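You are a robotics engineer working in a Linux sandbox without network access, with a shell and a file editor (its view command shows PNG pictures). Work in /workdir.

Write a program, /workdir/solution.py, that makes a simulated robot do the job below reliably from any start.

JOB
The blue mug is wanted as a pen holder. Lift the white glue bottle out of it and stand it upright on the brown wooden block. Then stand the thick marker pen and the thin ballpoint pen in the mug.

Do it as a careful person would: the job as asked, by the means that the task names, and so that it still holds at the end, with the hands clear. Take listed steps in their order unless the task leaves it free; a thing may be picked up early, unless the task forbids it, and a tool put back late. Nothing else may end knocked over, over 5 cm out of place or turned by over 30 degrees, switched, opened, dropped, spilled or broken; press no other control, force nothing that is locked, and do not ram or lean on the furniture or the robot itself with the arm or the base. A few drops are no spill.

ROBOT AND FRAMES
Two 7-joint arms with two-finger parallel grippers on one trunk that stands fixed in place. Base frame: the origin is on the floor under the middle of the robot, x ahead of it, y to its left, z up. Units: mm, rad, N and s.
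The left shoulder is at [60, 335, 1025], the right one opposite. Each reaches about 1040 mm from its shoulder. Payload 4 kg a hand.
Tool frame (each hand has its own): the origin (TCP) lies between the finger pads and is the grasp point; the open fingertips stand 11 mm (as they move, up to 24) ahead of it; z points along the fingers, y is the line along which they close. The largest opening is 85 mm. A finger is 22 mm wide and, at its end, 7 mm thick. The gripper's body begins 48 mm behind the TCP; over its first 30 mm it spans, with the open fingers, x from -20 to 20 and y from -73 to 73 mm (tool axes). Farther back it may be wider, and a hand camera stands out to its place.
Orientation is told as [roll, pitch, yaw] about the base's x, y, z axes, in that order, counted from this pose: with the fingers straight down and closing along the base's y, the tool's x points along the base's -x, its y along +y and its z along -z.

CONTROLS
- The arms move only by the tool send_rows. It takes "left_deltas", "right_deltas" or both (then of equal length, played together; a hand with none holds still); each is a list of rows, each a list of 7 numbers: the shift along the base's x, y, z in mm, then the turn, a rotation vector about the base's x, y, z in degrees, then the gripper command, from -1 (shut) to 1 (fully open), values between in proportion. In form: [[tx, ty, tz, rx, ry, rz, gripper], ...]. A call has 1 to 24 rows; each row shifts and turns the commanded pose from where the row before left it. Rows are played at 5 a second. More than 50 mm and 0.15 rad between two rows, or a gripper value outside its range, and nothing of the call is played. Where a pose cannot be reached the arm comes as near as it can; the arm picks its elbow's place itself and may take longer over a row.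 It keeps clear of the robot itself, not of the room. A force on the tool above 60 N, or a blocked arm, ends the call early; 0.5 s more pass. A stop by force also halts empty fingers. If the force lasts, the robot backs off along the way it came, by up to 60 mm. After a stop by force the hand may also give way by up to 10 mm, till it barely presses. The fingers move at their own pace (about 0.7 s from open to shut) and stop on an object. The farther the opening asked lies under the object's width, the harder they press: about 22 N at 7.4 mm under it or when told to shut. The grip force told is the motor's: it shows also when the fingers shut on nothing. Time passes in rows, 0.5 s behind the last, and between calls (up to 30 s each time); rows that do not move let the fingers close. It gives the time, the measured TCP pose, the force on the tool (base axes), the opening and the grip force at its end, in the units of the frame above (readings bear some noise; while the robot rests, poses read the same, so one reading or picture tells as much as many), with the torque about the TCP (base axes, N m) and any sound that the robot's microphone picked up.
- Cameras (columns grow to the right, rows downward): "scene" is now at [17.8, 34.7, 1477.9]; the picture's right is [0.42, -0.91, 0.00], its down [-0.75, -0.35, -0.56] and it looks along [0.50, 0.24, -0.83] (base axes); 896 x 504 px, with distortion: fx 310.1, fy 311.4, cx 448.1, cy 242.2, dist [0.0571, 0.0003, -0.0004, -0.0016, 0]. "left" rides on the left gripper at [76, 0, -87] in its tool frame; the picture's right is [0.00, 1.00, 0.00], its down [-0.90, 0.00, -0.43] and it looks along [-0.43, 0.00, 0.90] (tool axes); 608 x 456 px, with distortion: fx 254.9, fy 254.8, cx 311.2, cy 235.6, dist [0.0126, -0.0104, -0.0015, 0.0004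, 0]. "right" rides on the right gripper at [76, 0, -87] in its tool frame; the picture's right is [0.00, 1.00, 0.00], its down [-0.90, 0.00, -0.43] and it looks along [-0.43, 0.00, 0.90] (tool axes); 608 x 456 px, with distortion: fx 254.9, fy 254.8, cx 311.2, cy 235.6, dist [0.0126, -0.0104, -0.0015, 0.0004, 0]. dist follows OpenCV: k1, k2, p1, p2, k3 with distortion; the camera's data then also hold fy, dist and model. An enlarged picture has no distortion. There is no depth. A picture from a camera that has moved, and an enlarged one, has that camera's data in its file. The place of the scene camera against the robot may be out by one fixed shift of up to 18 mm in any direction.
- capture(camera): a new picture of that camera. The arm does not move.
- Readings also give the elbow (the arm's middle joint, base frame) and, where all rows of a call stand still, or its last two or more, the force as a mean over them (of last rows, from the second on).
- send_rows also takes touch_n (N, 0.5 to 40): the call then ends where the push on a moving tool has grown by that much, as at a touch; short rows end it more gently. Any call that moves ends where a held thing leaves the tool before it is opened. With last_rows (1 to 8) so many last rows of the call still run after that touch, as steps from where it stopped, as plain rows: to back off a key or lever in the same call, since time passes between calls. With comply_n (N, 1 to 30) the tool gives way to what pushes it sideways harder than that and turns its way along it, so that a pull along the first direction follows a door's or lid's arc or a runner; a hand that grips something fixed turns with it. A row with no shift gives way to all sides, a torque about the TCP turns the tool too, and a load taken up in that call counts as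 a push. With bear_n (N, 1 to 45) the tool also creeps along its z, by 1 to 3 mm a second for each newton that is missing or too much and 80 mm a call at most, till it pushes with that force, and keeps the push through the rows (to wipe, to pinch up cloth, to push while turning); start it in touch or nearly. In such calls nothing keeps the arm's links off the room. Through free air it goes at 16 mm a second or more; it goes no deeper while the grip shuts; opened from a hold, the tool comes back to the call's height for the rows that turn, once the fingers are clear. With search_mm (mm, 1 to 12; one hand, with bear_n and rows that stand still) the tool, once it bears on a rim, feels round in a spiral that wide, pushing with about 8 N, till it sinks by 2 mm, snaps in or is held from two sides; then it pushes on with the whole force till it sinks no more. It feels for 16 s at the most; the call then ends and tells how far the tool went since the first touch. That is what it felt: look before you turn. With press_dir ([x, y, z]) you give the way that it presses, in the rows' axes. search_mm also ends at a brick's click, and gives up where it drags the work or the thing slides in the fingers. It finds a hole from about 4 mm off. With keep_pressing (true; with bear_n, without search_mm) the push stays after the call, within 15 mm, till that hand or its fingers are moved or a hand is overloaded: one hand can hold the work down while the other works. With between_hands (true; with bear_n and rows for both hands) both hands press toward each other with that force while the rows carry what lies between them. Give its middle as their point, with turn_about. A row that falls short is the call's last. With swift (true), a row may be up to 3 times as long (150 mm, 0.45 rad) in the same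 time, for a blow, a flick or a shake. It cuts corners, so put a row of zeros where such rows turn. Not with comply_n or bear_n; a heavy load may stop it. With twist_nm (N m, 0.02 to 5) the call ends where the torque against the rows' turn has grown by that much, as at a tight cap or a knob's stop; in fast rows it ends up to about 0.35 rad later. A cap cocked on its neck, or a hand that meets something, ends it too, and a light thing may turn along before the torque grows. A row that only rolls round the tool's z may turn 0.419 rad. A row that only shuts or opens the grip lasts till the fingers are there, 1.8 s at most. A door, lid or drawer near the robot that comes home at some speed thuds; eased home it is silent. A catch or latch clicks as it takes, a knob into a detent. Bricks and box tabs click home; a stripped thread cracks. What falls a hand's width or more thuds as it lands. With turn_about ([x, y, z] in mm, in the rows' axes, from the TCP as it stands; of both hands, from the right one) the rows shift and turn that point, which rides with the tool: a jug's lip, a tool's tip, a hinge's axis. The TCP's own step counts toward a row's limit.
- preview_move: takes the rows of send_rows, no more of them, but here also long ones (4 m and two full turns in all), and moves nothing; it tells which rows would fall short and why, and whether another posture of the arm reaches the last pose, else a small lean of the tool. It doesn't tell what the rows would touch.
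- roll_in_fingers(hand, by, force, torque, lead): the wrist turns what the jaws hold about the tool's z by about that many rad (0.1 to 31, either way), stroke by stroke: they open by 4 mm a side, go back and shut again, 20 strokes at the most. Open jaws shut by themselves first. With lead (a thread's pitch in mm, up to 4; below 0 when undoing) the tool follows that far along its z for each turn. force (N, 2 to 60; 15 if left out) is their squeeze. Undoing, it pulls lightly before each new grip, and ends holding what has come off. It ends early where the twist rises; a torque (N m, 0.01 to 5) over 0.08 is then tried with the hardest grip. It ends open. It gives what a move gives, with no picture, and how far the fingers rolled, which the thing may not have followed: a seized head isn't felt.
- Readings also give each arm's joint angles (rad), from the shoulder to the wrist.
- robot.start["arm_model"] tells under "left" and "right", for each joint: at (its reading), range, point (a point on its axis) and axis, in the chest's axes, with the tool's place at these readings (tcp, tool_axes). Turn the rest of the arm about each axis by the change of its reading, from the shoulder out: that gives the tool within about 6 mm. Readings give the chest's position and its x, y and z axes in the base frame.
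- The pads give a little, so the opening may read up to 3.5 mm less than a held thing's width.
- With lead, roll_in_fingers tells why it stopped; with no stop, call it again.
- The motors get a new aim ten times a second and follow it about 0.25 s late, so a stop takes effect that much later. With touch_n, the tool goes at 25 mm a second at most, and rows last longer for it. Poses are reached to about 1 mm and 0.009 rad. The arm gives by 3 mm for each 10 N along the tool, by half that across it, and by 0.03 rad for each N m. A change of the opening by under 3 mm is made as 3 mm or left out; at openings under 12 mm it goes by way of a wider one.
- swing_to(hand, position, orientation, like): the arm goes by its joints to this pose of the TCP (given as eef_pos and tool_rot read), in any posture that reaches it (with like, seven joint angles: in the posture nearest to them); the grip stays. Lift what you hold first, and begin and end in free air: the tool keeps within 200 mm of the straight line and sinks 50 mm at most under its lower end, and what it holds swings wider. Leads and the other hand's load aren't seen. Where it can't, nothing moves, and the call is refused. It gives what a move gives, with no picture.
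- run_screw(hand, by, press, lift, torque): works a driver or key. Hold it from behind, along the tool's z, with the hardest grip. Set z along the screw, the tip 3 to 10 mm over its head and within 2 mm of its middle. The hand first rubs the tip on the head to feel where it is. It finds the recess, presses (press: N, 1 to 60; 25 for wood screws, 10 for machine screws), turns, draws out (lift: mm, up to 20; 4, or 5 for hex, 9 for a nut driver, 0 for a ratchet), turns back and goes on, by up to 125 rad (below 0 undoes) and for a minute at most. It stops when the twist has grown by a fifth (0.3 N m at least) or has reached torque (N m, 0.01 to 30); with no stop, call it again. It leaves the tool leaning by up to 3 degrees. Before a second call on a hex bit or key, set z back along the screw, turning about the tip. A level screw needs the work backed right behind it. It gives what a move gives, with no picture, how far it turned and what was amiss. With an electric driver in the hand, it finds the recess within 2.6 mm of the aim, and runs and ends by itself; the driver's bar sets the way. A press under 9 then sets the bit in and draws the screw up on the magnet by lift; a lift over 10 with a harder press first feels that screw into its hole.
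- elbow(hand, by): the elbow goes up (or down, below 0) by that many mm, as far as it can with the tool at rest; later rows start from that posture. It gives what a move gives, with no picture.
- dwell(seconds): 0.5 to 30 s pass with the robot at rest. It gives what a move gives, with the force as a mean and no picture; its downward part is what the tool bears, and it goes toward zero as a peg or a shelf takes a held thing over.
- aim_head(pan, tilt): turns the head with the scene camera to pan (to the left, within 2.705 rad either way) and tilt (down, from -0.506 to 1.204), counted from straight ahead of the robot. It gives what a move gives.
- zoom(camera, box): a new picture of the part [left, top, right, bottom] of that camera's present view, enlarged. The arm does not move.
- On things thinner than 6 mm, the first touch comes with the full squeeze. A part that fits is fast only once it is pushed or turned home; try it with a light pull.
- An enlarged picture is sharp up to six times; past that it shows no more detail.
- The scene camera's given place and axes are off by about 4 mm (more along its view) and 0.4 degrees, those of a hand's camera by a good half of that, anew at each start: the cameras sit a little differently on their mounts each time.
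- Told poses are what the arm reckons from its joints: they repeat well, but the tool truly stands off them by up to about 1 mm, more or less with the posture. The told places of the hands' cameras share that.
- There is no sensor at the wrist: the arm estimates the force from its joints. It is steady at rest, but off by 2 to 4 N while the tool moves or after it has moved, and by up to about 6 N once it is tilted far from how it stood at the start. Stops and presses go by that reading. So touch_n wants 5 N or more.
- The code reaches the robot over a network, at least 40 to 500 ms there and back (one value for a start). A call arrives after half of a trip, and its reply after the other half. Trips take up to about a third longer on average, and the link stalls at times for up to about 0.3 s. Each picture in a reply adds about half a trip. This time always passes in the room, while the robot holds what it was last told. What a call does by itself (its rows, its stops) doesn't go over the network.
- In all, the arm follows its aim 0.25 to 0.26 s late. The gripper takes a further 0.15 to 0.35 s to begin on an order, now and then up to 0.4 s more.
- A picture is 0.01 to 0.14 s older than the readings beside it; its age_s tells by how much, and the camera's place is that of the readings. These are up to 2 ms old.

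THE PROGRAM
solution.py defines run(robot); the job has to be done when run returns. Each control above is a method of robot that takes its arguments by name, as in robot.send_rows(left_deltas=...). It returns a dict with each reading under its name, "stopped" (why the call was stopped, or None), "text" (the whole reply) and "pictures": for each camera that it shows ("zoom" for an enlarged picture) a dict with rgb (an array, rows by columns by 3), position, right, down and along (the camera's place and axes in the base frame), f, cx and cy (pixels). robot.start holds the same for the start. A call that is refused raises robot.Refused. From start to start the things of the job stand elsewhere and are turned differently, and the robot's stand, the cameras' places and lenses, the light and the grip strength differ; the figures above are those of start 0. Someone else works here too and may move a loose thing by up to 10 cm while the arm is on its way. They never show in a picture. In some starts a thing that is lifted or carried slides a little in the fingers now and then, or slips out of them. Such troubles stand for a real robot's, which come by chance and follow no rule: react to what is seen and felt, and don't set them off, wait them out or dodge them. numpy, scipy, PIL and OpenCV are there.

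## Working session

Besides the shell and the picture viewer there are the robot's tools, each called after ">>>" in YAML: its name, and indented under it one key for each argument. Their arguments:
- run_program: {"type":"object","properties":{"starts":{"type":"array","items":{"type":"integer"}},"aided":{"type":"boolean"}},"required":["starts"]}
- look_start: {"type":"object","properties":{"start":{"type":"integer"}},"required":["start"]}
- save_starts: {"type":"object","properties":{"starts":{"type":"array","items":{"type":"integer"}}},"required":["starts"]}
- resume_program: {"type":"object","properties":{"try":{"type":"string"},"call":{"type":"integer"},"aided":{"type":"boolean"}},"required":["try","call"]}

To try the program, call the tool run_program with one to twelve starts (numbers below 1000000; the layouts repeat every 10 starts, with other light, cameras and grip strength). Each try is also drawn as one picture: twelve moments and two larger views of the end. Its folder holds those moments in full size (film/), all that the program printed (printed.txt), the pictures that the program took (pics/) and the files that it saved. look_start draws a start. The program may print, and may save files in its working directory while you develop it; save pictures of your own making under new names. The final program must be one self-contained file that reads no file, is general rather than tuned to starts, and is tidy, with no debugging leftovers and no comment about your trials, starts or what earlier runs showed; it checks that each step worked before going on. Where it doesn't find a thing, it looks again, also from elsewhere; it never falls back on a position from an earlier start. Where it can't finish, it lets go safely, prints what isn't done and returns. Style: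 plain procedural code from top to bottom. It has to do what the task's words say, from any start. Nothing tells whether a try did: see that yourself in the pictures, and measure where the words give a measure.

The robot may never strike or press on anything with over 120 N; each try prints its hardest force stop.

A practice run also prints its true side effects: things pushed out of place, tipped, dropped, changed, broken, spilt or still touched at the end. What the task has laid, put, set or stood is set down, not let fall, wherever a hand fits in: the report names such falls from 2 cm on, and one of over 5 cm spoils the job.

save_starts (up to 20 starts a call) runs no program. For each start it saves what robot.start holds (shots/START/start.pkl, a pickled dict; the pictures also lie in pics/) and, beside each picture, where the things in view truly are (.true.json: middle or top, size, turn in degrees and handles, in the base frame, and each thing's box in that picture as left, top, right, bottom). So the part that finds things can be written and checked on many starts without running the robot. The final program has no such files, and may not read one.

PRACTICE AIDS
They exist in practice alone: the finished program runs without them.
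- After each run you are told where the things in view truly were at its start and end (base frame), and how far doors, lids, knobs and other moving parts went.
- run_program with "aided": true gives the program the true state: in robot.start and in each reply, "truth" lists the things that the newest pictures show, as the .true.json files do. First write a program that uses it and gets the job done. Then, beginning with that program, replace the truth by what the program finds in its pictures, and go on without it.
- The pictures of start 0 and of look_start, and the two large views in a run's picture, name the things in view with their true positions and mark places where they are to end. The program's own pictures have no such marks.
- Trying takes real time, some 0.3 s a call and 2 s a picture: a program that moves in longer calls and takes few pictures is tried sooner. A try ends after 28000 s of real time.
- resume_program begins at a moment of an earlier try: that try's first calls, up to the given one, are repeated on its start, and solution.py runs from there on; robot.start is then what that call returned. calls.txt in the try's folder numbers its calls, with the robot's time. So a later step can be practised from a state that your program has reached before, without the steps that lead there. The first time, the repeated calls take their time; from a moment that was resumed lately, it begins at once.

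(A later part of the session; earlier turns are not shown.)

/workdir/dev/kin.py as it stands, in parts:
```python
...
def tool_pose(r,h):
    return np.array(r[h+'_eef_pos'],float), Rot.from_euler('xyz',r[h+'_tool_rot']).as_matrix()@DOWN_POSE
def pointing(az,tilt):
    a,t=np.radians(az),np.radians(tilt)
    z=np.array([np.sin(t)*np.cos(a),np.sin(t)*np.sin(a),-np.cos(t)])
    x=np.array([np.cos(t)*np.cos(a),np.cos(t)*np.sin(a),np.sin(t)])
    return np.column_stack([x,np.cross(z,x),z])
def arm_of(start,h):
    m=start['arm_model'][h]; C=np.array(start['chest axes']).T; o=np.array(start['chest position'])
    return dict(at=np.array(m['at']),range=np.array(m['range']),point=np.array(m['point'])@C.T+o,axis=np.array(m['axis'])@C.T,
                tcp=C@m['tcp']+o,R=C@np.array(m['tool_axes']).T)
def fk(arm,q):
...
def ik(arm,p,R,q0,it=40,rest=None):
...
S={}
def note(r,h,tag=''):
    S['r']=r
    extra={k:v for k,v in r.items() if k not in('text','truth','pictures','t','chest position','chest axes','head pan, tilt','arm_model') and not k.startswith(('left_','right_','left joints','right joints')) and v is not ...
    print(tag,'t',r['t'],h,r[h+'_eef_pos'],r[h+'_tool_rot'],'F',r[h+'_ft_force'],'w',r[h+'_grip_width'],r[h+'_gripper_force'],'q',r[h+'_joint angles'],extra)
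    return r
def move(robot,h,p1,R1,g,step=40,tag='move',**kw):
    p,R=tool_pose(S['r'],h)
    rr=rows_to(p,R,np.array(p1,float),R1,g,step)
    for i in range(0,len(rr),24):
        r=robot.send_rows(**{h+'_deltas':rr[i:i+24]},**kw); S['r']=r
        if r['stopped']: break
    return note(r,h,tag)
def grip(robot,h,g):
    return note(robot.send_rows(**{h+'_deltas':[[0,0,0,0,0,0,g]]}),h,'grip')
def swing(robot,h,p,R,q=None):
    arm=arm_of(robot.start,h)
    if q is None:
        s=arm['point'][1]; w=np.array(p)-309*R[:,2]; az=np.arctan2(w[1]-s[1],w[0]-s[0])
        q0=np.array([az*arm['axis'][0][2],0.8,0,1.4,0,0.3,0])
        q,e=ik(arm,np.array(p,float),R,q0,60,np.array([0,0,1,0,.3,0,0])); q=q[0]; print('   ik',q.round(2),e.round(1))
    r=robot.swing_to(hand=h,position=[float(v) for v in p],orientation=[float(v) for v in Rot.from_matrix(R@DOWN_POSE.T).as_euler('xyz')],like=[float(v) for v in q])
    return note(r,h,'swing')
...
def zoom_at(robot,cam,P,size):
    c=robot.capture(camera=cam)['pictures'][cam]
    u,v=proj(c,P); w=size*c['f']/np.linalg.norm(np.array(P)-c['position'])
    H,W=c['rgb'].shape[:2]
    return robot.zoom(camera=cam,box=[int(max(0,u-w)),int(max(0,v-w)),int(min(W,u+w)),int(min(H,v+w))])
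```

```bash
cd /workdir; cut -c1-260 runs/003_start0/printed.txt | head -24; ls runs/003_start0/pics/*.png; cat > dev/mont.py <<'EOF'
import sys,cv2,numpy as np
out,cols,h=sys.argv[1],int(sys.argv[2]),int(sys.argv[3])
ims=[cv2.imread(f) for f in sys.argv[4:]]
ims=[cv2.resize(i,(int(i.shape[1]*h/i.shape[0]),h),interpolation=cv2.INTER_AREA) for i in ims]
for i,f in zip(ims,sys.argv[4:]): cv2.putText(i,f.split('/')[-1][:-4],(4,14),0,0.45,(0,255,255),1)
rows=[np.hstack(ims[i:i+cols]) for i in range(0,len(ims),cols)]
W=max(r.shape[1] for r in rows)
cv2.imwrite(out,np.vstack([np.pad(r,((0,0),(0,W-r.shape[1]),(0,0))) for r in rows]))
EOF
python3 dev/mont.py my/a.png 3 400 $(ls runs/003_start0/pics/*_left.png | tail -n +2)
python3 dev/mont.py my/b.png 3 454 $(ls runs/003_start0/pics/*_zoom.png)
```

```text
 t 1.4 left [424.7, 176.0, 1134.0] [0.0, 0.002, 0.002] F [0.3, 0.2, 0.0] w 85.2 0.1 q [0.019, 0.232, -0.503, 1.342, 0.11, 1.597, 2.632] {}
   ik [-0.01 -0.17  0.    1.96 -0.    1.    0.01] [0.]
swing t 9.3 right [400.1, -330.0, 1080.0] [-0.002, 0.345, -3.14] F [-1.6, -0.2, -1.4] w 85.2 0.1 q [-0.017, -0.171, -0.007, 1.96, -0.009, 1.007, 0.016] {}
   ik [ 0.25 -0.06  0.01  2.05 -0.16  0.46  0.23] [0.]
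swing t 17.0 left [500.1, 200.1, 1080.5] [-0.004, 0.693, 2.785] F [2.1, 1.2, -2.0] w 85.2 0.1 q [0.211, -0.061, -0.021, 2.046, -0.169, 0.475, 0.246] {}
   ik [ 0.25  0.59 -0.01  2.22  0.07 -0.88 -0.02] [0.]
swing t 21.7 left [662.5, 154.8, 973.7] [-0.003, 1.22, 2.822] F [2.8, 1.6, 2.3] w 85.2 0.1 q [0.241, 0.585, -0.014, 2.217, 0.073, -0.88, -0.017] {}
move t 22.9 left [717.0, 137.6, 931.5] [-0.003, 1.22, 2.822] F [2.6, 3.4, 0.0] w 85.2 0.0 q [0.251, 0.749, -0.01, 2.042, 0.066, -0.869, -0.014] {}
move t 24.4 left [764.2, 121.3, 914.1] [-0.004, 1.22, 2.829] F [1.7, 2.8, 0.0] w 55.2 0.1 q [0.267, 0.84, -0.007, 1.873, 0.044, -0.789, -0.012] {}
   ik [-0.6   0.94 -0.28  1.79 -1.56  1.33  2.71] [0.]
swing t 33.1 right [639.6, -249.6, 1000.2] [0.405, 1.571, -1.691] F [-0.4, 1.3, 0.4] w 85.2 0.1 q [-0.613, 0.935, -0.3, 1.792, -1.553, 1.312, 2.716] {}
move t 34.6 right [691.1, -129.1, 903.8] [3.044, 1.485, 1.04] F [-0.7, 1.8, 5.4] w 85.2 0.0 q [-0.382, 1.269, -0.37, 1.546, -1.641, 1.267, 2.85] {}
grip t 36.3 left [764.0, 121.3, 914.6] [0.016, 1.222, 2.847] F [1.5, 3.3, -0.6] w 29.1 22.1 q [0.262, 0.84, -0.012, 1.873, 0.049, -0.794, -0.017] {}
move t 39.1 left [765.0, 121.6, 1023.7] [-0.018, 1.222, 2.808] F [3.2, 3.7, -1.8] w 29.1 22.0 q [0.246, 0.611, -0.03, 1.826, 0.073, -0.517, -0.026] {}
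 t 40.6 left [764.9, 121.3, 1023.2] [-0.018, 1.222, 2.808] F [3.2, 3.6, -1.7] w 29.1 21.7 q [0.246, 0.613, -0.03, 1.827, 0.073, -0.518, -0.026] {}
move t 43.0 right [599.3, -302.0, 997.2] [-2.175, 1.562, 2.009] F [-1.0, 1.7, 0.4] w 85.2 0.0 q [-0.719, 0.925, -0.239, 1.836, -1.457, 1.419, 2.726] {}
move t 45.6 left [828.7, -56.9, 1024.3] [-0.002, 1.222, 2.707] F [3.6, 3.6, -1.9] w 29.1 21.5 q [0.51, 0.831, 0.052, 1.344, -0.098, -0.255, 0.045] {}
move t 47.0 left [828.9, -55.9, 946.8] [0.0, 1.223, 2.707] F [4.0, 3.7, -2.5] w 29.1 22.0 q [0.496, 0.949, 0.031, 1.386, -0.08, -0.417, 0.035] {}
move t 51.0 left [829.6, -56.3, 929.3] [0.004, 1.225, 2.71] F [3.9, 4.0, 1.1] w 29.1 22.1 q [0.494, 0.981, 0.028, 1.384, -0.079, -0.45, 0.033] {'stopped': "stopped in row 16 (left hand): the force on the tool changed by as much as was asked; the commanded pose
 t 52.6 left [829.6, -56.2, 929.3] [0.004, 1.225, 2.71] F [3.9, 4.0, 1.1] w 29.1 21.9 q [0.494, 0.981, 0.028, 1.384, -0.079, -0.449, 0.033] {}
grip t 54.0 left [829.6, -56.2, 929.3] [0.004, 1.225, 2.71] F [3.5, 4.0, 1.0] w 55.5 0.0 q [0.494, 0.981, 0.028, 1.384, -0.079, -0.449, 0.033] {}
move t 55.8 left [760.5, -24.8, 957.1] [0.004, 1.225, 2.71] F [3.5, 3.4, 1.4] w 55.5 0.0 q [0.497, 0.813, 0.017, 1.686, -0.077, -0.583, 0.033] {}
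runs/003_start0/pics/000_left.png
runs/003_start0/pics/000_right.png
runs/003_start0/pics/000_scene.png
runs/003_start0/pics/007_left.png
runs/003_start0/pics/008_scene.png
runs/003_start0/pics/010_left.png
runs/003_start0/pics/012_left.png
runs/003_start0/pics/016_right.png
runs/003_start0/pics/017_zoom.png
runs/003_start0/pics/019_right.png
runs/003_start0/pics/020_zoom.png
runs/003_start0/pics/024_right.png
runs/003_start0/pics/025_zoom.png
runs/003_start0/pics/026_scene.png
runs/003_start0/pics/027_zoom.png
runs/003_start0/pics/028_left.png
runs/003_start0/pics/033_left.png
runs/003_start0/pics/034_scene.png
runs/003_start0/pics/035_zoom.png
runs/003_start0/pics/041_left.png
runs/003_start0/pics/042_scene.png
runs/003_start0/pics/043_zoom.png
```

View /workdir/my/a.png

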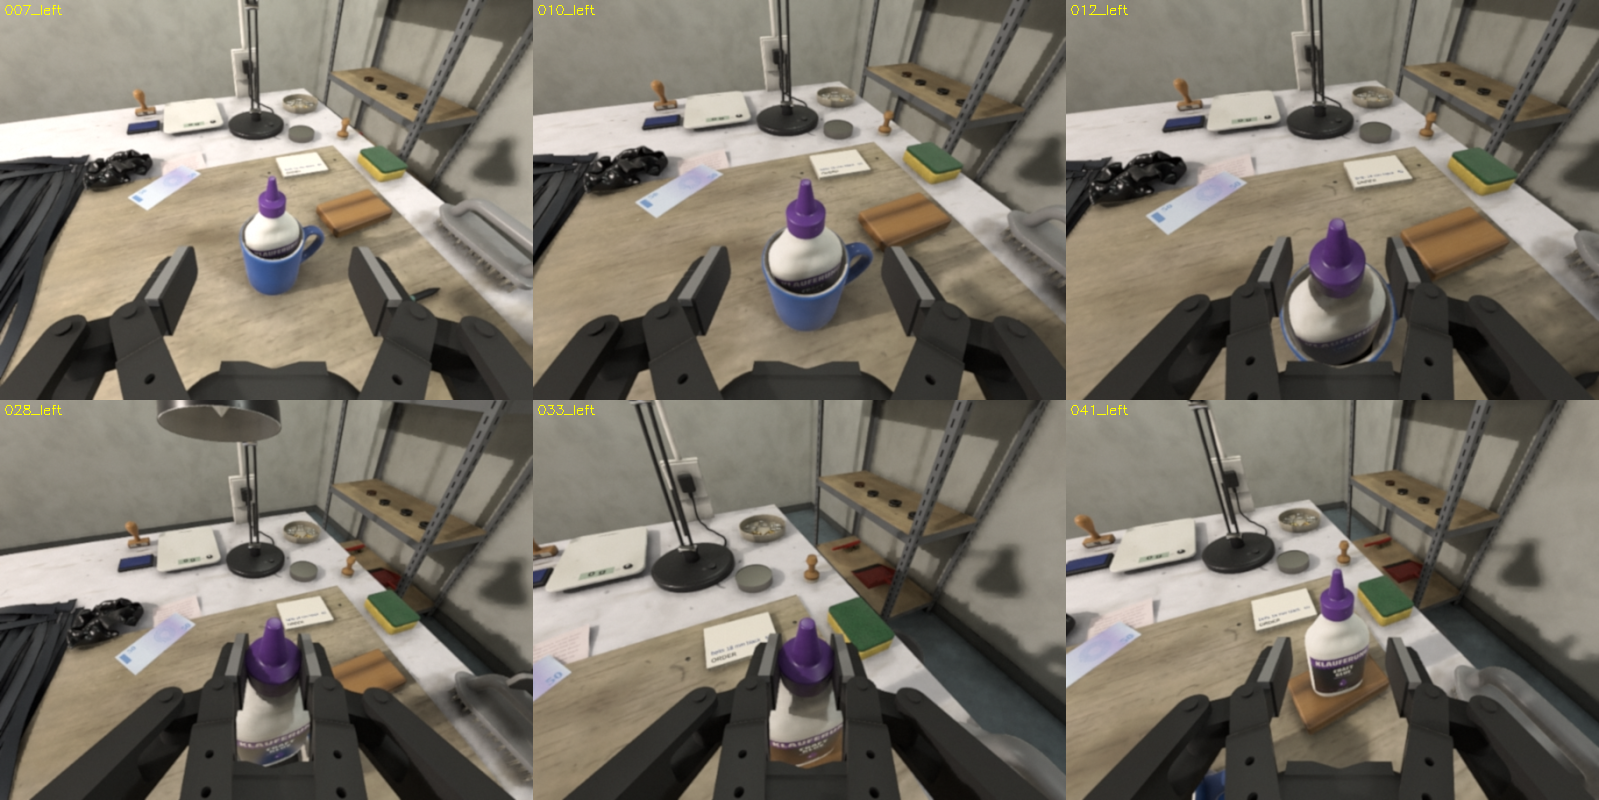

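View /workdir/my/b.png

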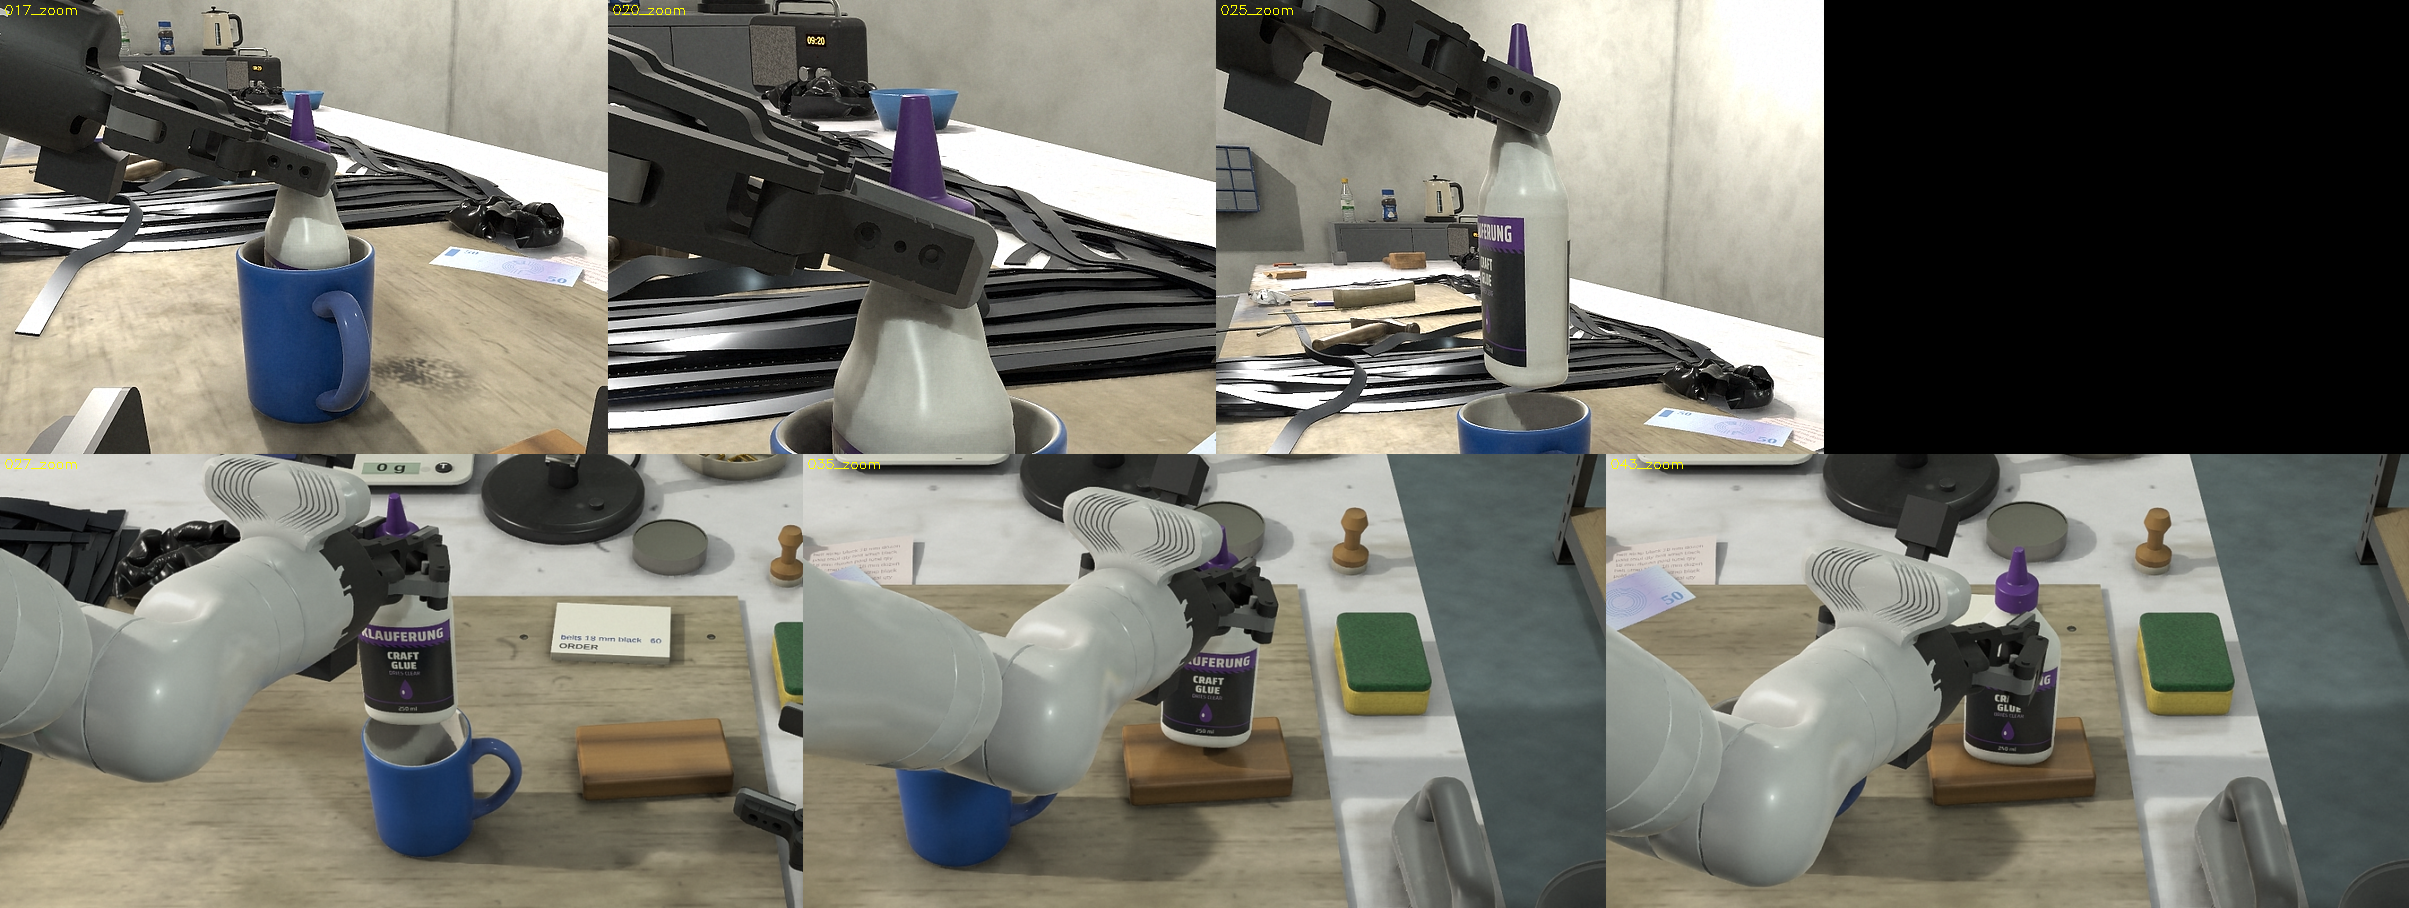

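```bash
cd /workdir; cat > dev/e2.py <<'EOF'
import pickle
LOG=[]
def keep(r,tag):
    LOG.append((tag,r['pictures'],{k:v for k,v in S['r'].items() if k!='pictures'},r.get('truth')))
def run(robot):
    r=S['r']=robot.start
    note(robot.aim_head(pan=0.0,tilt=0.75),'left')
    # hand shape
    R=pointing(-90,60)
    swing(robot,'right',[400,-400,1080],pointing(0,20))
    z=np.array([0.5,-1,0.]);z/=np.linalg.norm(z)
    R=pointing(-65,80)
    p=np.array([520,-110,1120.])
    swing(robot,'left',p,R)
    for g in (1,-0.3,-1):
        grip(robot,'left',g)
        keep(zoom_at(robot,'scene',p-120*R[:,2],170),'top')
    grip(robot,'left',-0.3)
    R=pointing(0,0)
    p=np.array([520,100,1000.])
    swing(robot,'left',p,R)
    swing(robot,'right',[520,-190,1100],pointing(90,115))
    keep(robot.capture(camera='right'),'side')
    keep(zoom_at(robot,'right',p+[0,0,120],170),'side')
    move(robot,'left',p,pointing(90,0),-0.3)
    for g in (1,-0.3,-1):
        grip(robot,'left',g)
        keep(zoom_at(robot,'right',p+[0,0,100],150),'front')
        keep(robot.capture(camera='left'),'own')
    pickle.dump(LOG,open('log_e2.pkl','wb'))
EOF
cat dev/kin.py dev/e2.py > solution.py
```

```text
(no output)
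```

>>> run_program:
  starts: [0]

```text
start 0: the program crashed; ended at 32 s after 15 calls; force stops 0; side effects: none; picture: runs/004_start0/film.png
truly, at the start (base frame, mm): glue bottle middle [770.0, 120.0, 859.0], turned -90.0 degrees; burnishing block middle [834.0, -59.0, 776.0], turned -85.0 degrees; marker pen middle [594.0, -38.0, 774.0], turned -115.0 degrees; mug middle [770.0, 102.0, 812.0], turned -90.0 degrees; ballpoint pen middle [670.0, -40.0, 769.0], turned -90.0 degrees; scrubbing brush middle [707.0, -210.0, 802.0], turned 0.0 degrees
truly, at the end (base frame, mm): glue bottle middle [770.0, 120.0, 859.0], turned -90.0 degrees; burnishing block middle [834.0, -59.0, 776.0], turned -85.0 degrees; marker pen middle [594.0, -38.0, 774.0], turned -115.0 degrees; mug middle [770.0, 102.0, 812.0], turned -90.0 degrees; ballpoint pen middle [670.0, -40.0, 769.0], turned -90.0 degrees; scrubbing brush middle [707.0, -210.0, 802.0], turned 0.0 degrees
 t 1.4 left [424.7, 176.0, 1134.0] [0.0, 0.002, 0.002] F [0.2, 0.2, 0.0] w 85.2 0.1 q [0.019, 0.232, -0.503, 1.342, 0.11, 1.597, 2.632] {}
   ik [-0.29 -0.15  0.01  1.94 -0.12  1.01  0.34] [0.]
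swing t 8.4 right [400.1, -399.8, 1079.9] [-0.004, 0.347, -3.138] F [-1.1, -0.6, -1.3] w 85.2 0.1 q [-0.283, -0.147, 0.016, 1.943, -0.12, 1.016, 0.347] {}
   ik [ 0.44  0.4  -0.02  2.03  0.92 -0.88 -0.55] [0.]
swing t 18.8 left [519.7, -110.5, 1119.9] [-0.009, 1.396, 2.0] F [4.3, 1.3, -1.0] w 85.2 0.1 q [0.417, 0.403, -0.056, 2.03, 0.913, -0.867, -0.532] {}
grip t 19.5 left [519.8, -110.5, 1120.2] [-0.012, 1.396, 1.997] F [4.3, 1.3, -1.1] w 85.2 0.1 q [0.417, 0.403, -0.056, 2.03, 0.913, -0.867, -0.532] {}
grip t 21.4 left [519.8, -110.5, 1120.1] [-0.012, 1.396, 1.997] F [4.3, 1.4, -1.0] w 30.1 0.2 q [0.417, 0.403, -0.056, 2.03, 0.913, -0.867, -0.532] {}
grip t 22.8 left [519.8, -110.5, 1120.1] [-0.012, 1.396, 1.997] F [4.3, 1.4, -1.0] w 0.0 17.6 q [0.417, 0.403, -0.056, 2.03, 0.913, -0.867, -0.532] {}
grip t 24.4 left [519.8, -110.5, 1120.2] [-0.012, 1.396, 1.997] F [4.3, 1.4, -1.0] w 30.1 0.1 q [0.417, 0.403, -0.056, 2.03, 0.913, -0.867, -0.532] {}
   ik [ 0.46  0.52  0.    1.3  -0.    1.31 -0.46] [0.]
swing t 31.5 left [520.0, 100.1, 999.8] [0.003, 0.005, -3.14] F [1.9, 0.4, -0.8] w 30.1 0.0 q [0.447, 0.52, -0.023, 1.312, 0.01, 1.304, -0.471] {}
   ik [-0.41  1.   -0.18  1.72 -1.42  1.96  2.66] [0.]
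Traceback (most recent call last):
  File "solution.py", line 95, in run
    swing(robot,'right',[520,-190,1100],pointing(90,115))
    ~~~~~^^^^^^^^^^^^^^^^^^^^^^^^^^^^^^^^^^^^^^^^^^^^^^^^
  File "solution.py", line 64, in swing
    r=robot.swing_to(hand=h,position=[float(v) for v in p],orientation=[float(v) for v in Rot.from_matrix(R@DOWN_POSE.T).as_euler('xyz')],like=[float(v) for v in q])
Refused: it found no way there; nothing moved
```

```bash
cd /workdir; cat > dev/e2.py <<'EOF'
import pickle
LOG=[]
def keep(r,tag):
    LOG.append((tag,r['pictures'],{k:v for k,v in S['r'].items() if k!='pictures'},r.get('truth')))
def run(robot):
    r=S['r']=robot.start
    swing(robot,'right',[400,-400,1080],pointing(0,20))
    grip(robot,'left',-0.3)
    R=pointing(-30,0)
    p=np.array([560,200,980.])
    swing(robot,'left',p,R)
    swing(robot,'right',[430,-80,1100],pointing(60,95))
    keep(robot.capture(camera='right'),'side')
    keep(zoom_at(robot,'right',p+[0,0,130],190),'side')
    move(robot,'left',p,pointing(60,0),-0.3)
    for g in (1,-0.3,-1):
        grip(robot,'left',g)
        keep(zoom_at(robot,'right',p+[0,0,100],150),'front')
        keep(robot.capture(camera='left'),'own')
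    pickle.dump(LOG,open('log_e2.pkl','wb'))
EOF
cat dev/kin.py dev/e2.py > solution.py
```

```text
(no output)
```

>>> run_program:
  starts: [0]
  aided: true

```text
start 0: the program crashed; ended at 16 s after 4 calls; force stops 0; side effects: none; picture: runs/005_start0/film.png
truly, at the start (base frame, mm): glue bottle middle [770.0, 120.0, 859.0], turned -90.0 degrees; burnishing block middle [834.0, -59.0, 776.0], turned -85.0 degrees; marker pen middle [594.0, -38.0, 774.0], turned -115.0 degrees; mug middle [770.0, 102.0, 812.0], turned -90.0 degrees; ballpoint pen middle [670.0, -40.0, 769.0], turned -90.0 degrees; scrubbing brush middle [707.0, -210.0, 802.0], turned 0.0 degrees
truly, at the end (base frame, mm): glue bottle middle [770.0, 120.0, 859.0], turned -90.0 degrees; burnishing block middle [834.0, -59.0, 776.0], turned -85.0 degrees; marker pen middle [594.0, -38.0, 774.0], turned -115.0 degrees; mug middle [770.0, 102.0, 812.0], turned -90.0 degrees; ballpoint pen middle [670.0, -40.0, 769.0], turned -90.0 degrees; belt blank middle [753.0, 483.0, 733.0], its own corners [[1175.0, 473.0, 761.0], [546.0, 521.0, 765.0], [536.0, 426.0, 491.0], [1086.0, 448.0, 769.0]], 100% lying open; belt blank middle [737.0, 497.0, 726.0], its own corners [[1152.0, 502.0, 761.0], [526.0, 488.0, 618.0], [532.0, 420.0, 459.0], [1065.0, 471.0, 772.0]], 100% lying open; belt blank middle [740.0, 506.0, 737.0], its own corners [[1150.0, 513.0, 770.0], [536.0, 523.0, 771.0], [516.0, 503.0, 489.0], [1060.0, 483.0, 773.0]], 100% lying open; belt blank middle [753.0, 482.0, 718.0], its own corners [[1193.0, 458.0, 761.0], [542.0, 512.0, 761.0], [538.0, 484.0, 418.0], [1133.0, 439.0, 761.0]], 100% lying open; belt blank middle [773.0, 488.0, 731.0], its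 own corners [[1230.0, 481.0, 761.0], [541.0, 524.0, 764.0], [534.0, 430.0, 473.0], [1169.0, 463.0, 766.0]], 100% lying open; belt blank middle [752.0, 510.0, 734.0], its own corners [[1177.0, 505.0, 762.0], [521.0, 473.0, 489.0], [520.0, 455.0, 494.0], [1085.0, 484.0, 770.0]], 100% lying open; belt blank middle [720.0, 497.0, 692.0], its own corners [[1143.0, 487.0, 769.0], [502.0, 543.0, 588.0], [505.0, 512.0, 319.0], [811.0, 448.0, 766.0]], 100% lying open
   ik [-0.29 -0.15  0.01  1.94 -0.12  1.01  0.34] [0.]
swing t 7.0 right [399.6, -400.3, 1080.2] [0.002, 0.351, 3.138] F [-0.7, 0.1, 0.2] w 85.2 0.1 q [-0.279, -0.152, 0.012, 1.946, -0.112, 1.012, 0.332] {}
grip t 8.4 left [424.7, 175.9, 1134.0] [0.0, 0.002, 0.002] F [-0.2, -0.1, -0.7] w 30.1 0.1 q [0.019, 0.232, -0.503, 1.342, 0.11, 1.597, 2.632] {}
   ik [ 0.25  0.54 -0.    1.34 -0.    1.26  0.27] [0.]
swing t 15.9 left [560.4, 200.2, 980.5] [0.002, 0.002, 2.62] F [1.6, -1.2, -0.6] w 30.1 0.0 q [0.26, 0.541, 0.019, 1.337, -0.014, 1.262, 0.283] {}
   ik [-0.11  0.53 -0.03  2.51  1.13 -1.64 -0.01] [38.8]
Traceback (most recent call last):
  File "solution.py", line 85, in run
    swing(robot,'right',[430,-80,1100],pointing(60,95))
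    ~~~~~^^^^^^^^^^^^^^^^^^^^^^^^^^^^^^^^^^^^^^^^^^^^^^
  File "solution.py", line 64, in swing
    r=robot.swing_to(hand=h,position=[float(v) for v in p],orientation=[float(v) for v in Rot.from_matrix(R@DOWN_POSE.T).as_euler('xyz')],like=[float(v) for v in q])
Refused: it found no way there; nothing moved
```

```bash
cd /workdir; cat > dev/t.py <<'EOF'
exec(open('dev/kin.py').read())
import pickle
st=pickle.load(open('shots/0/start.pkl','rb'))
def chk(h,p,R):
    arm=arm_of(st,h);s=arm['point'][1]; w=np.array(p)-309*R[:,2]; az=np.arctan2(w[1]-s[1],w[0]-s[0])
    q0=np.array([az*arm['axis'][0][2],0.8,0,1.4,0,0.3,0])
    q,e=ik(arm,np.array(p,float),R,q0,60,np.array([0,0,1,0,.3,0,0])); print(h,p,q.round(2),e.round(1))
chk('right',[600,-90,1080],pointing(80,95))
chk('right',[600,-90,1080],pointing(80,100))
chk('left',[640,230,980],pointing(-10,0))
chk('left',[640,230,980],pointing(80,0))
EOF
python3 dev/t.py
sed -i 's/R=pointing(-30,0)/R=pointing(-10,0)/; s/p=np.array(\[560,200,980.\])/p=np.array([640,230,990.])/; s/\[430,-80,1100\],pointing(60,95)/[600,-60,1080],pointing(80,100)/; s/pointing(60,0)/pointing(80,0)/' dev/e2.py; cat dev/kin.py dev/e2.py > solution.py
```

```text
right [600, -90, 1080] [[-0.26  0.84 -0.21  1.7  -1.57  1.49  2.53]] [0.]
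right [600, -90, 1080] [[-0.27  0.9  -0.23  1.7  -1.61  1.54  2.59]] [0.]
left [640, 230, 980] [[ 0.17  0.72 -0.    1.01 -0.    1.41  0.01]] [0.]
left [640, 230, 980] [[ 0.17  0.72  0.    1.01 -0.    1.41 -1.56]] [0.]
```

>>> run_program:
  starts: [0]
  aided: true

```text
start 0: the program crashed; ended at 17 s after 4 calls; force stops 0; side effects: none; picture: runs/006_start0/film.png
truly, at the start (base frame, mm): glue bottle middle [770.0, 120.0, 859.0], turned -90.0 degrees; burnishing block middle [834.0, -59.0, 776.0], turned -85.0 degrees; marker pen middle [594.0, -38.0, 774.0], turned -115.0 degrees; mug middle [770.0, 102.0, 812.0], turned -90.0 degrees; ballpoint pen middle [670.0, -40.0, 769.0], turned -90.0 degrees; scrubbing brush middle [707.0, -210.0, 802.0], turned 0.0 degrees
truly, at the end (base frame, mm): glue bottle middle [770.0, 120.0, 859.0], turned -90.0 degrees; burnishing block middle [834.0, -59.0, 776.0], turned -85.0 degrees; marker pen middle [594.0, -38.0, 774.0], turned -115.0 degrees; mug middle [770.0, 102.0, 812.0], turned -90.0 degrees; ballpoint pen middle [670.0, -40.0, 769.0], turned -90.0 degrees; belt blank middle [753.0, 483.0, 733.0], its own corners [[1175.0, 473.0, 761.0], [546.0, 521.0, 765.0], [536.0, 426.0, 491.0], [1086.0, 448.0, 769.0]], 100% lying open; belt blank middle [740.0, 506.0, 737.0], its own corners [[1150.0, 513.0, 770.0], [536.0, 523.0, 771.0], [516.0, 503.0, 489.0], [1060.0, 483.0, 773.0]], 100% lying open; belt blank middle [737.0, 497.0, 726.0], its own corners [[1152.0, 502.0, 761.0], [526.0, 488.0, 618.0], [532.0, 420.0, 459.0], [1065.0, 471.0, 772.0]], 100% lying open; belt blank middle [773.0, 488.0, 731.0], its own corners [[1230.0, 481.0, 761.0], [541.0, 524.0, 764.0], [534.0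, 430.0, 473.0], [1169.0, 463.0, 766.0]], 100% lying open; belt blank middle [753.0, 482.0, 718.0], its own corners [[1193.0, 458.0, 761.0], [542.0, 512.0, 761.0], [538.0, 484.0, 418.0], [1133.0, 439.0, 761.0]], 100% lying open; belt blank middle [752.0, 510.0, 734.0], its own corners [[1177.0, 505.0, 762.0], [521.0, 473.0, 489.0], [520.0, 455.0, 494.0], [1085.0, 484.0, 770.0]], 100% lying open; belt blank middle [771.0, 521.0, 730.0], its own corners [[1230.0, 517.0, 761.0], [520.0, 494.0, 463.0], [520.0, 476.0, 466.0], [1079.0, 499.0, 770.0]], 100% lying open; belt blank middle [720.0, 497.0, 692.0], its own corners [[1143.0, 487.0, 769.0], [502.0, 543.0, 588.0], [505.0, 512.0, 319.0], [811.0, 448.0, 766.0]], 100% lying open; belt blank middle [742.0, 533.0, 718.0], its own corners [[757.0, 556.0, 766.0], [515.0, 537.0, 540.0], [520.0, 506.0, 410.0], [1094.0, 509.0, 770.0]], 100% lying open; belt blank middle [742.0, 548.0, 717.0], its own corners [[1113.0, 538.0, 772.0], [474.0, 574.0, 695.0], [472.0, 545.0, 389.0], [1202.0, 510.0, 766.0]], 100% lying open; belt blank middle [751.0, 557.0, 718.0], its own corners [[1214.0, 572.0, 768.0], [475.0, 575.0, 404.0], [476.0, 557.0, 403.0], [1033.0, 532.0, 770.0]], 100% lying open
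   ik [-0.29 -0.15  0.01  1.94 -0.12  1.01  0.34] [0.]
swing t 7.0 right [399.6, -400.1, 1080.3] [0.002, 0.347, 3.14] F [-0.2, 0.4, -0.2] w 85.2 0.1 q [-0.278, -0.148, 0.012, 1.943, -0.108, 1.016, 0.328] {}
grip t 8.4 left [424.7, 175.9, 1134.0] [0.0, 0.002, 0.002] F [-0.6, 0.2, 0.1] w 30.1 0.1 q [0.019, 0.232, -0.503, 1.342, 0.112, 1.597, 2.632] {}
   ik [ 0.17  0.72 -0.    0.99 -0.    1.44  0.01] [0.]
swing t 16.7 left [640.1, 230.1, 990.2] [0.004, 0.0, 2.964] F [0.8, -0.7, -2.2] w 30.1 0.0 q [0.171, 0.719, 0.01, 0.986, -0.01, 1.436, 0.016] {}
   ik [-0.22  0.9  -0.24  1.71 -1.66  1.5   2.61] [0.]
Traceback (most recent call last):
  File "solution.py", line 85, in run
    swing(robot,'right',[600,-60,1080],pointing(80,100))
    ~~~~~^^^^^^^^^^^^^^^^^^^^^^^^^^^^^^^^^^^^^^^^^^^^^^^
  File "solution.py", line 64, in swing
    r=robot.swing_to(hand=h,position=[float(v) for v in p],orientation=[float(v) for v in Rot.from_matrix(R@DOWN_POSE.T).as_euler('xyz')],like=[float(v) for v in q])
Refused: it found no way there; nothing moved
```

```bash
cd /workdir; cat > dev/t.py <<'EOF'
exec(open('dev/kin.py').read())
import pickle
st=pickle.load(open('shots/0/start.pkl','rb'))
def path(h,a,b):
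    arm=arm_of(st,h); q=np.linspace(a,b,30); p,R,P,A=fk(arm,q)
    d=(p[-1]-p[0]);d/=np.linalg.norm(d); off=(p-p[0])-np.outer((p-p[0])@d,d)
    print('dev',np.linalg.norm(off,axis=1).max().round(),'sink',(min(p[0,2],p[-1,2])-p[:,2].min()).round(),'dq',np.abs(q[-1]-q[0]).max())
path('right',[-0.278, -0.148, 0.012, 1.943, -0.108, 1.016, 0.328],[-0.22,0.9,-0.24,1.71,-1.66,1.5,2.61])
path('right',[-0.278, -0.148, 0.012, 1.943, -0.108, 1.016, 0.328],[-0.41,1.,-0.18,1.72,-1.42,1.96,2.66])
path('right',[-0.017, -0.171, -0.007, 1.96, -0.009, 1.007, 0.016],[-0.613, 0.935, -0.3, 1.792, -1.553, 1.312, 2.716])
EOF
python3 dev/t.py
cat > dev/e2.py <<'EOF'
import pickle
LOG=[]
def keep(r,tag):
    LOG.append((tag,r['pictures'],{k:v for k,v in S['r'].items() if k!='pictures'},r.get('truth')))
def run(robot):
    r=S['r']=robot.start
    note(robot.aim_head(pan=0.0,tilt=0.6),'left')
    swing(robot,'right',[350,-500,1080],pointing(-20,20))
    R=pointing(-85,85)
    p=np.array([560,-130,1120.])
    swing(robot,'left',[520,-110,1120],pointing(-65,80))
    move(robot,'left',p,R,-0.3)
    for roll in (55,-35):
      R1=R@Rot.from_euler('z',roll,degrees=True).as_matrix()
      move(robot,'left',p,R1,-0.3)
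      for g in (1,-0.3,-1):
        grip(robot,'left',g)
        keep(zoom_at(robot,'scene',p-140*R[:,2],190),'r%d'%roll)
        if roll<0: keep(robot.capture(camera='left'),'own')
    pickle.dump(LOG,open('log_e2.pkl','wb'))
EOF
cat dev/kin.py dev/e2.py > solution.py
```

```text
dev 84.0 sink 48.0 dq 2.282
dev 118.0 sink 62.0 dq 2.3320000000000003
dev 124.0 sink 5.0 dq 2.7
```

>>> run_program:
  starts: [0]
  aided: true

```text
start 0: the program ran to its end; ended at 36 s after 27 calls; force stops 0; side effects: none; picture: runs/007_start0/film.png
truly, at the start (base frame, mm): glue bottle middle [770.0, 120.0, 859.0], turned -90.0 degrees; burnishing block middle [834.0, -59.0, 776.0], turned -85.0 degrees; marker pen middle [594.0, -38.0, 774.0], turned -115.0 degrees; mug middle [770.0, 102.0, 812.0], turned -90.0 degrees; ballpoint pen middle [670.0, -40.0, 769.0], turned -90.0 degrees; scrubbing brush middle [707.0, -210.0, 802.0], turned 0.0 degrees
truly, at the end (base frame, mm): glue bottle middle [770.0, 120.0, 859.0], turned -90.0 degrees; burnishing block middle [834.0, -59.0, 776.0], turned -85.0 degrees; marker pen middle [594.0, -38.0, 774.0], turned -115.0 degrees; mug middle [770.0, 102.0, 812.0], turned -90.0 degrees; ballpoint pen middle [670.0, -40.0, 769.0], turned -90.0 degrees; scrubbing brush middle [707.0, -210.0, 802.0], turned 0.0 degrees
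 t 1.4 left [424.7, 176.0, 1134.0] [0.0, 0.002, 0.002] F [0.3, 0.2, 0.0] w 85.2 0.1 q [0.019, 0.232, -0.503, 1.342, 0.11, 1.597, 2.632] {}
   ik [-0.61 -0.18  0.01  1.97 -0.1   1.02  0.31] [0.]
swing t 8.5 right [350.5, -499.7, 1079.6] [0.0, 0.349, 2.793] F [-0.9, -0.8, -0.8] w 85.2 0.1 q [-0.602, -0.176, 0.012, 1.967, -0.103, 1.014, 0.304] {}
   ik [ 0.44  0.4  -0.02  2.03  0.92 -0.88 -0.55] [0.]
swing t 18.9 left [520.0, -110.2, 1120.0] [0.005, 1.396, 2.012] F [4.8, 1.5, -0.5] w 85.2 0.1 q [0.408, 0.405, -0.063, 2.028, 0.916, -0.867, -0.536] {}
move t 20.2 left [559.4, -129.9, 1120.1] [0.04, 1.482, 1.702] F [2.5, 1.1, 0.2] w 30.1 0.1 q [0.253, 0.67, -0.093, 1.625, 1.396, -1.164, -0.824] {}
move t 22.1 left [560.1, -129.7, 1120.1] [-1.463, 0.6, 0.145] F [3.7, 1.2, 1.2] w 30.1 0.1 q [0.29, 0.672, -0.03, 1.614, 1.386, -1.203, 0.134] {}
grip t 23.7 left [560.5, -129.7, 1120.2] [-1.463, 0.6, 0.145] F [3.6, 1.4, 1.4] w 85.2 0.1 q [0.29, 0.674, -0.031, 1.613, 1.386, -1.203, 0.133] {}
grip t 25.6 left [560.5, -129.7, 1120.1] [-1.463, 0.6, 0.145] F [3.6, 1.5, 1.3] w 29.4 0.2 q [0.29, 0.674, -0.031, 1.613, 1.386, -1.203, 0.133] {}
grip t 27.2 left [560.5, -129.7, 1120.1] [-1.463, 0.6, 0.145] F [3.6, 1.5, 1.3] w 0.0 17.5 q [0.29, 0.674, -0.031, 1.613, 1.386, -1.203, 0.133] {}
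move t 30.4 left [560.4, -129.3, 1119.7] [1.418, 0.947, 3.108] F [4.3, 1.3, 1.3] w 30.1 0.1 q [0.229, 0.675, -0.127, 1.62, 1.408, -1.147, -1.435] {}
grip t 32.0 left [560.4, -129.9, 1119.9] [1.417, 0.949, 3.107] F [4.7, 1.5, 1.3] w 85.2 0.1 q [0.23, 0.675, -0.129, 1.62, 1.408, -1.147, -1.433] {}
grip t 33.9 left [560.4, -129.9, 1119.9] [1.417, 0.949, 3.107] F [4.6, 1.6, 1.3] w 30.1 0.1 q [0.23, 0.675, -0.129, 1.62, 1.408, -1.147, -1.433] {}
grip t 35.6 left [560.4, -129.9, 1119.9] [1.417, 0.949, 3.107] F [4.6, 1.6, 1.3] w 0.0 16.8 q [0.23, 0.675, -0.129, 1.62, 1.408, -1.147, -1.433] {}
```

```bash
cd /workdir; ls runs/007_start0 *.pkl 2>/dev/null; cat > dev/rect.py <<'EOF'
import numpy as np,cv2
def project(c,P):
    d=np.asarray(P,float)-c['position']; z=d@c['along']; x=d@c['right']/z; y=d@c['down']/z
    if 'dist' in c:
        k1,k2,p1,p2,k3=c['dist']; r2=x*x+y*y; g=1+k1*r2+k2*r2*r2
        x,y=x*g+2*p1*x*y+p2*(r2+2*x*x),y*g+p1*(r2+2*y*y)+2*p2*x*y
    return np.stack([c['cx']+c['f']*x,c['cy']+c.get('fy',c['f'])*y],-1)
def rect(c,o,a,b,ra,rb,s=2,grid=20,gain=1):
    A,B=np.meshgrid(np.arange(ra[0],ra[1],1/s),np.arange(rb[0],rb[1],1/s))
    uv=project(c,np.array(o)+A[...,None]*np.array(a)+B[...,None]*np.array(b)).astype(np.float32)
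    im=cv2.remap(c['rgb'][...,::-1].copy(),uv[...,0],uv[...,1],cv2.INTER_CUBIC)
    im=(255*(im/255.)**(1/gain)).astype(np.uint8); g=im.copy()
    for t in range(-1000,1000,grid):
        if ra[0]<=t<ra[1]: x=int((t-ra[0])*s); cv2.line(g,(x,0),(x,9999),(0,255,255) if t else (0,0,255),1); cv2.putText(im,str(t),(x+1,10),0,0.35,(0,0,255),1)
        if rb[0]<=t<rb[1]: y=int((t-rb[0])*s); cv2.line(g,(0,y),(9999,y),(0,255,255) if t else (0,0,255),1); cv2.putText(im,str(t),(1,y-1),0,0.35,(0,0,255),1)
    return cv2.addWeighted(im,0.75,g,0.25,0)
EOF
cat > dev/t.py <<'EOF'
exec(open('dev/kin.py').read());exec(open('dev/rect.py').read())
import pickle,glob
L=pickle.load(open(glob.glob('runs/007_start0/**/log_e2.pkl',recursive=True)[0],'rb'))
ims=[]
for tag,pics,r,_ in L:
    if tag=='own': continue
    p,R=tool_pose(r,'left'); c=pics['zoom']
    b=-R[:,0] if tag=='r55' else R[:,1]
    print(tag,(c['position']-p)@R)
    ims.append(rect(c,p,R[:,2],b,(-340,50),(-120,100),s=2.2,gain=1.6))
cv2.imwrite('my/a.png',np.vstack([np.hstack([ims[i],ims[i+3]]) for i in range(3)]))
EOF
python3 dev/t.py
```

```text
runs/007_start0:
calls.txt
film
film.png
log_e2.pkl
pics
printed.txt
solution.py
r55 [ 625.11372646  -27.0663096  -206.37331192]
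r55 [ 625.17019071  -27.1483641  -206.38219152]
r55 [ 625.17019071  -27.1483641  -206.38219152]
r-35 [  19.30277345  624.29988686 -210.12466349]
r-35 [  19.30277345  624.29988686 -210.12466349]
r-35 [  19.30277345  624.29988686 -210.12466349]
```

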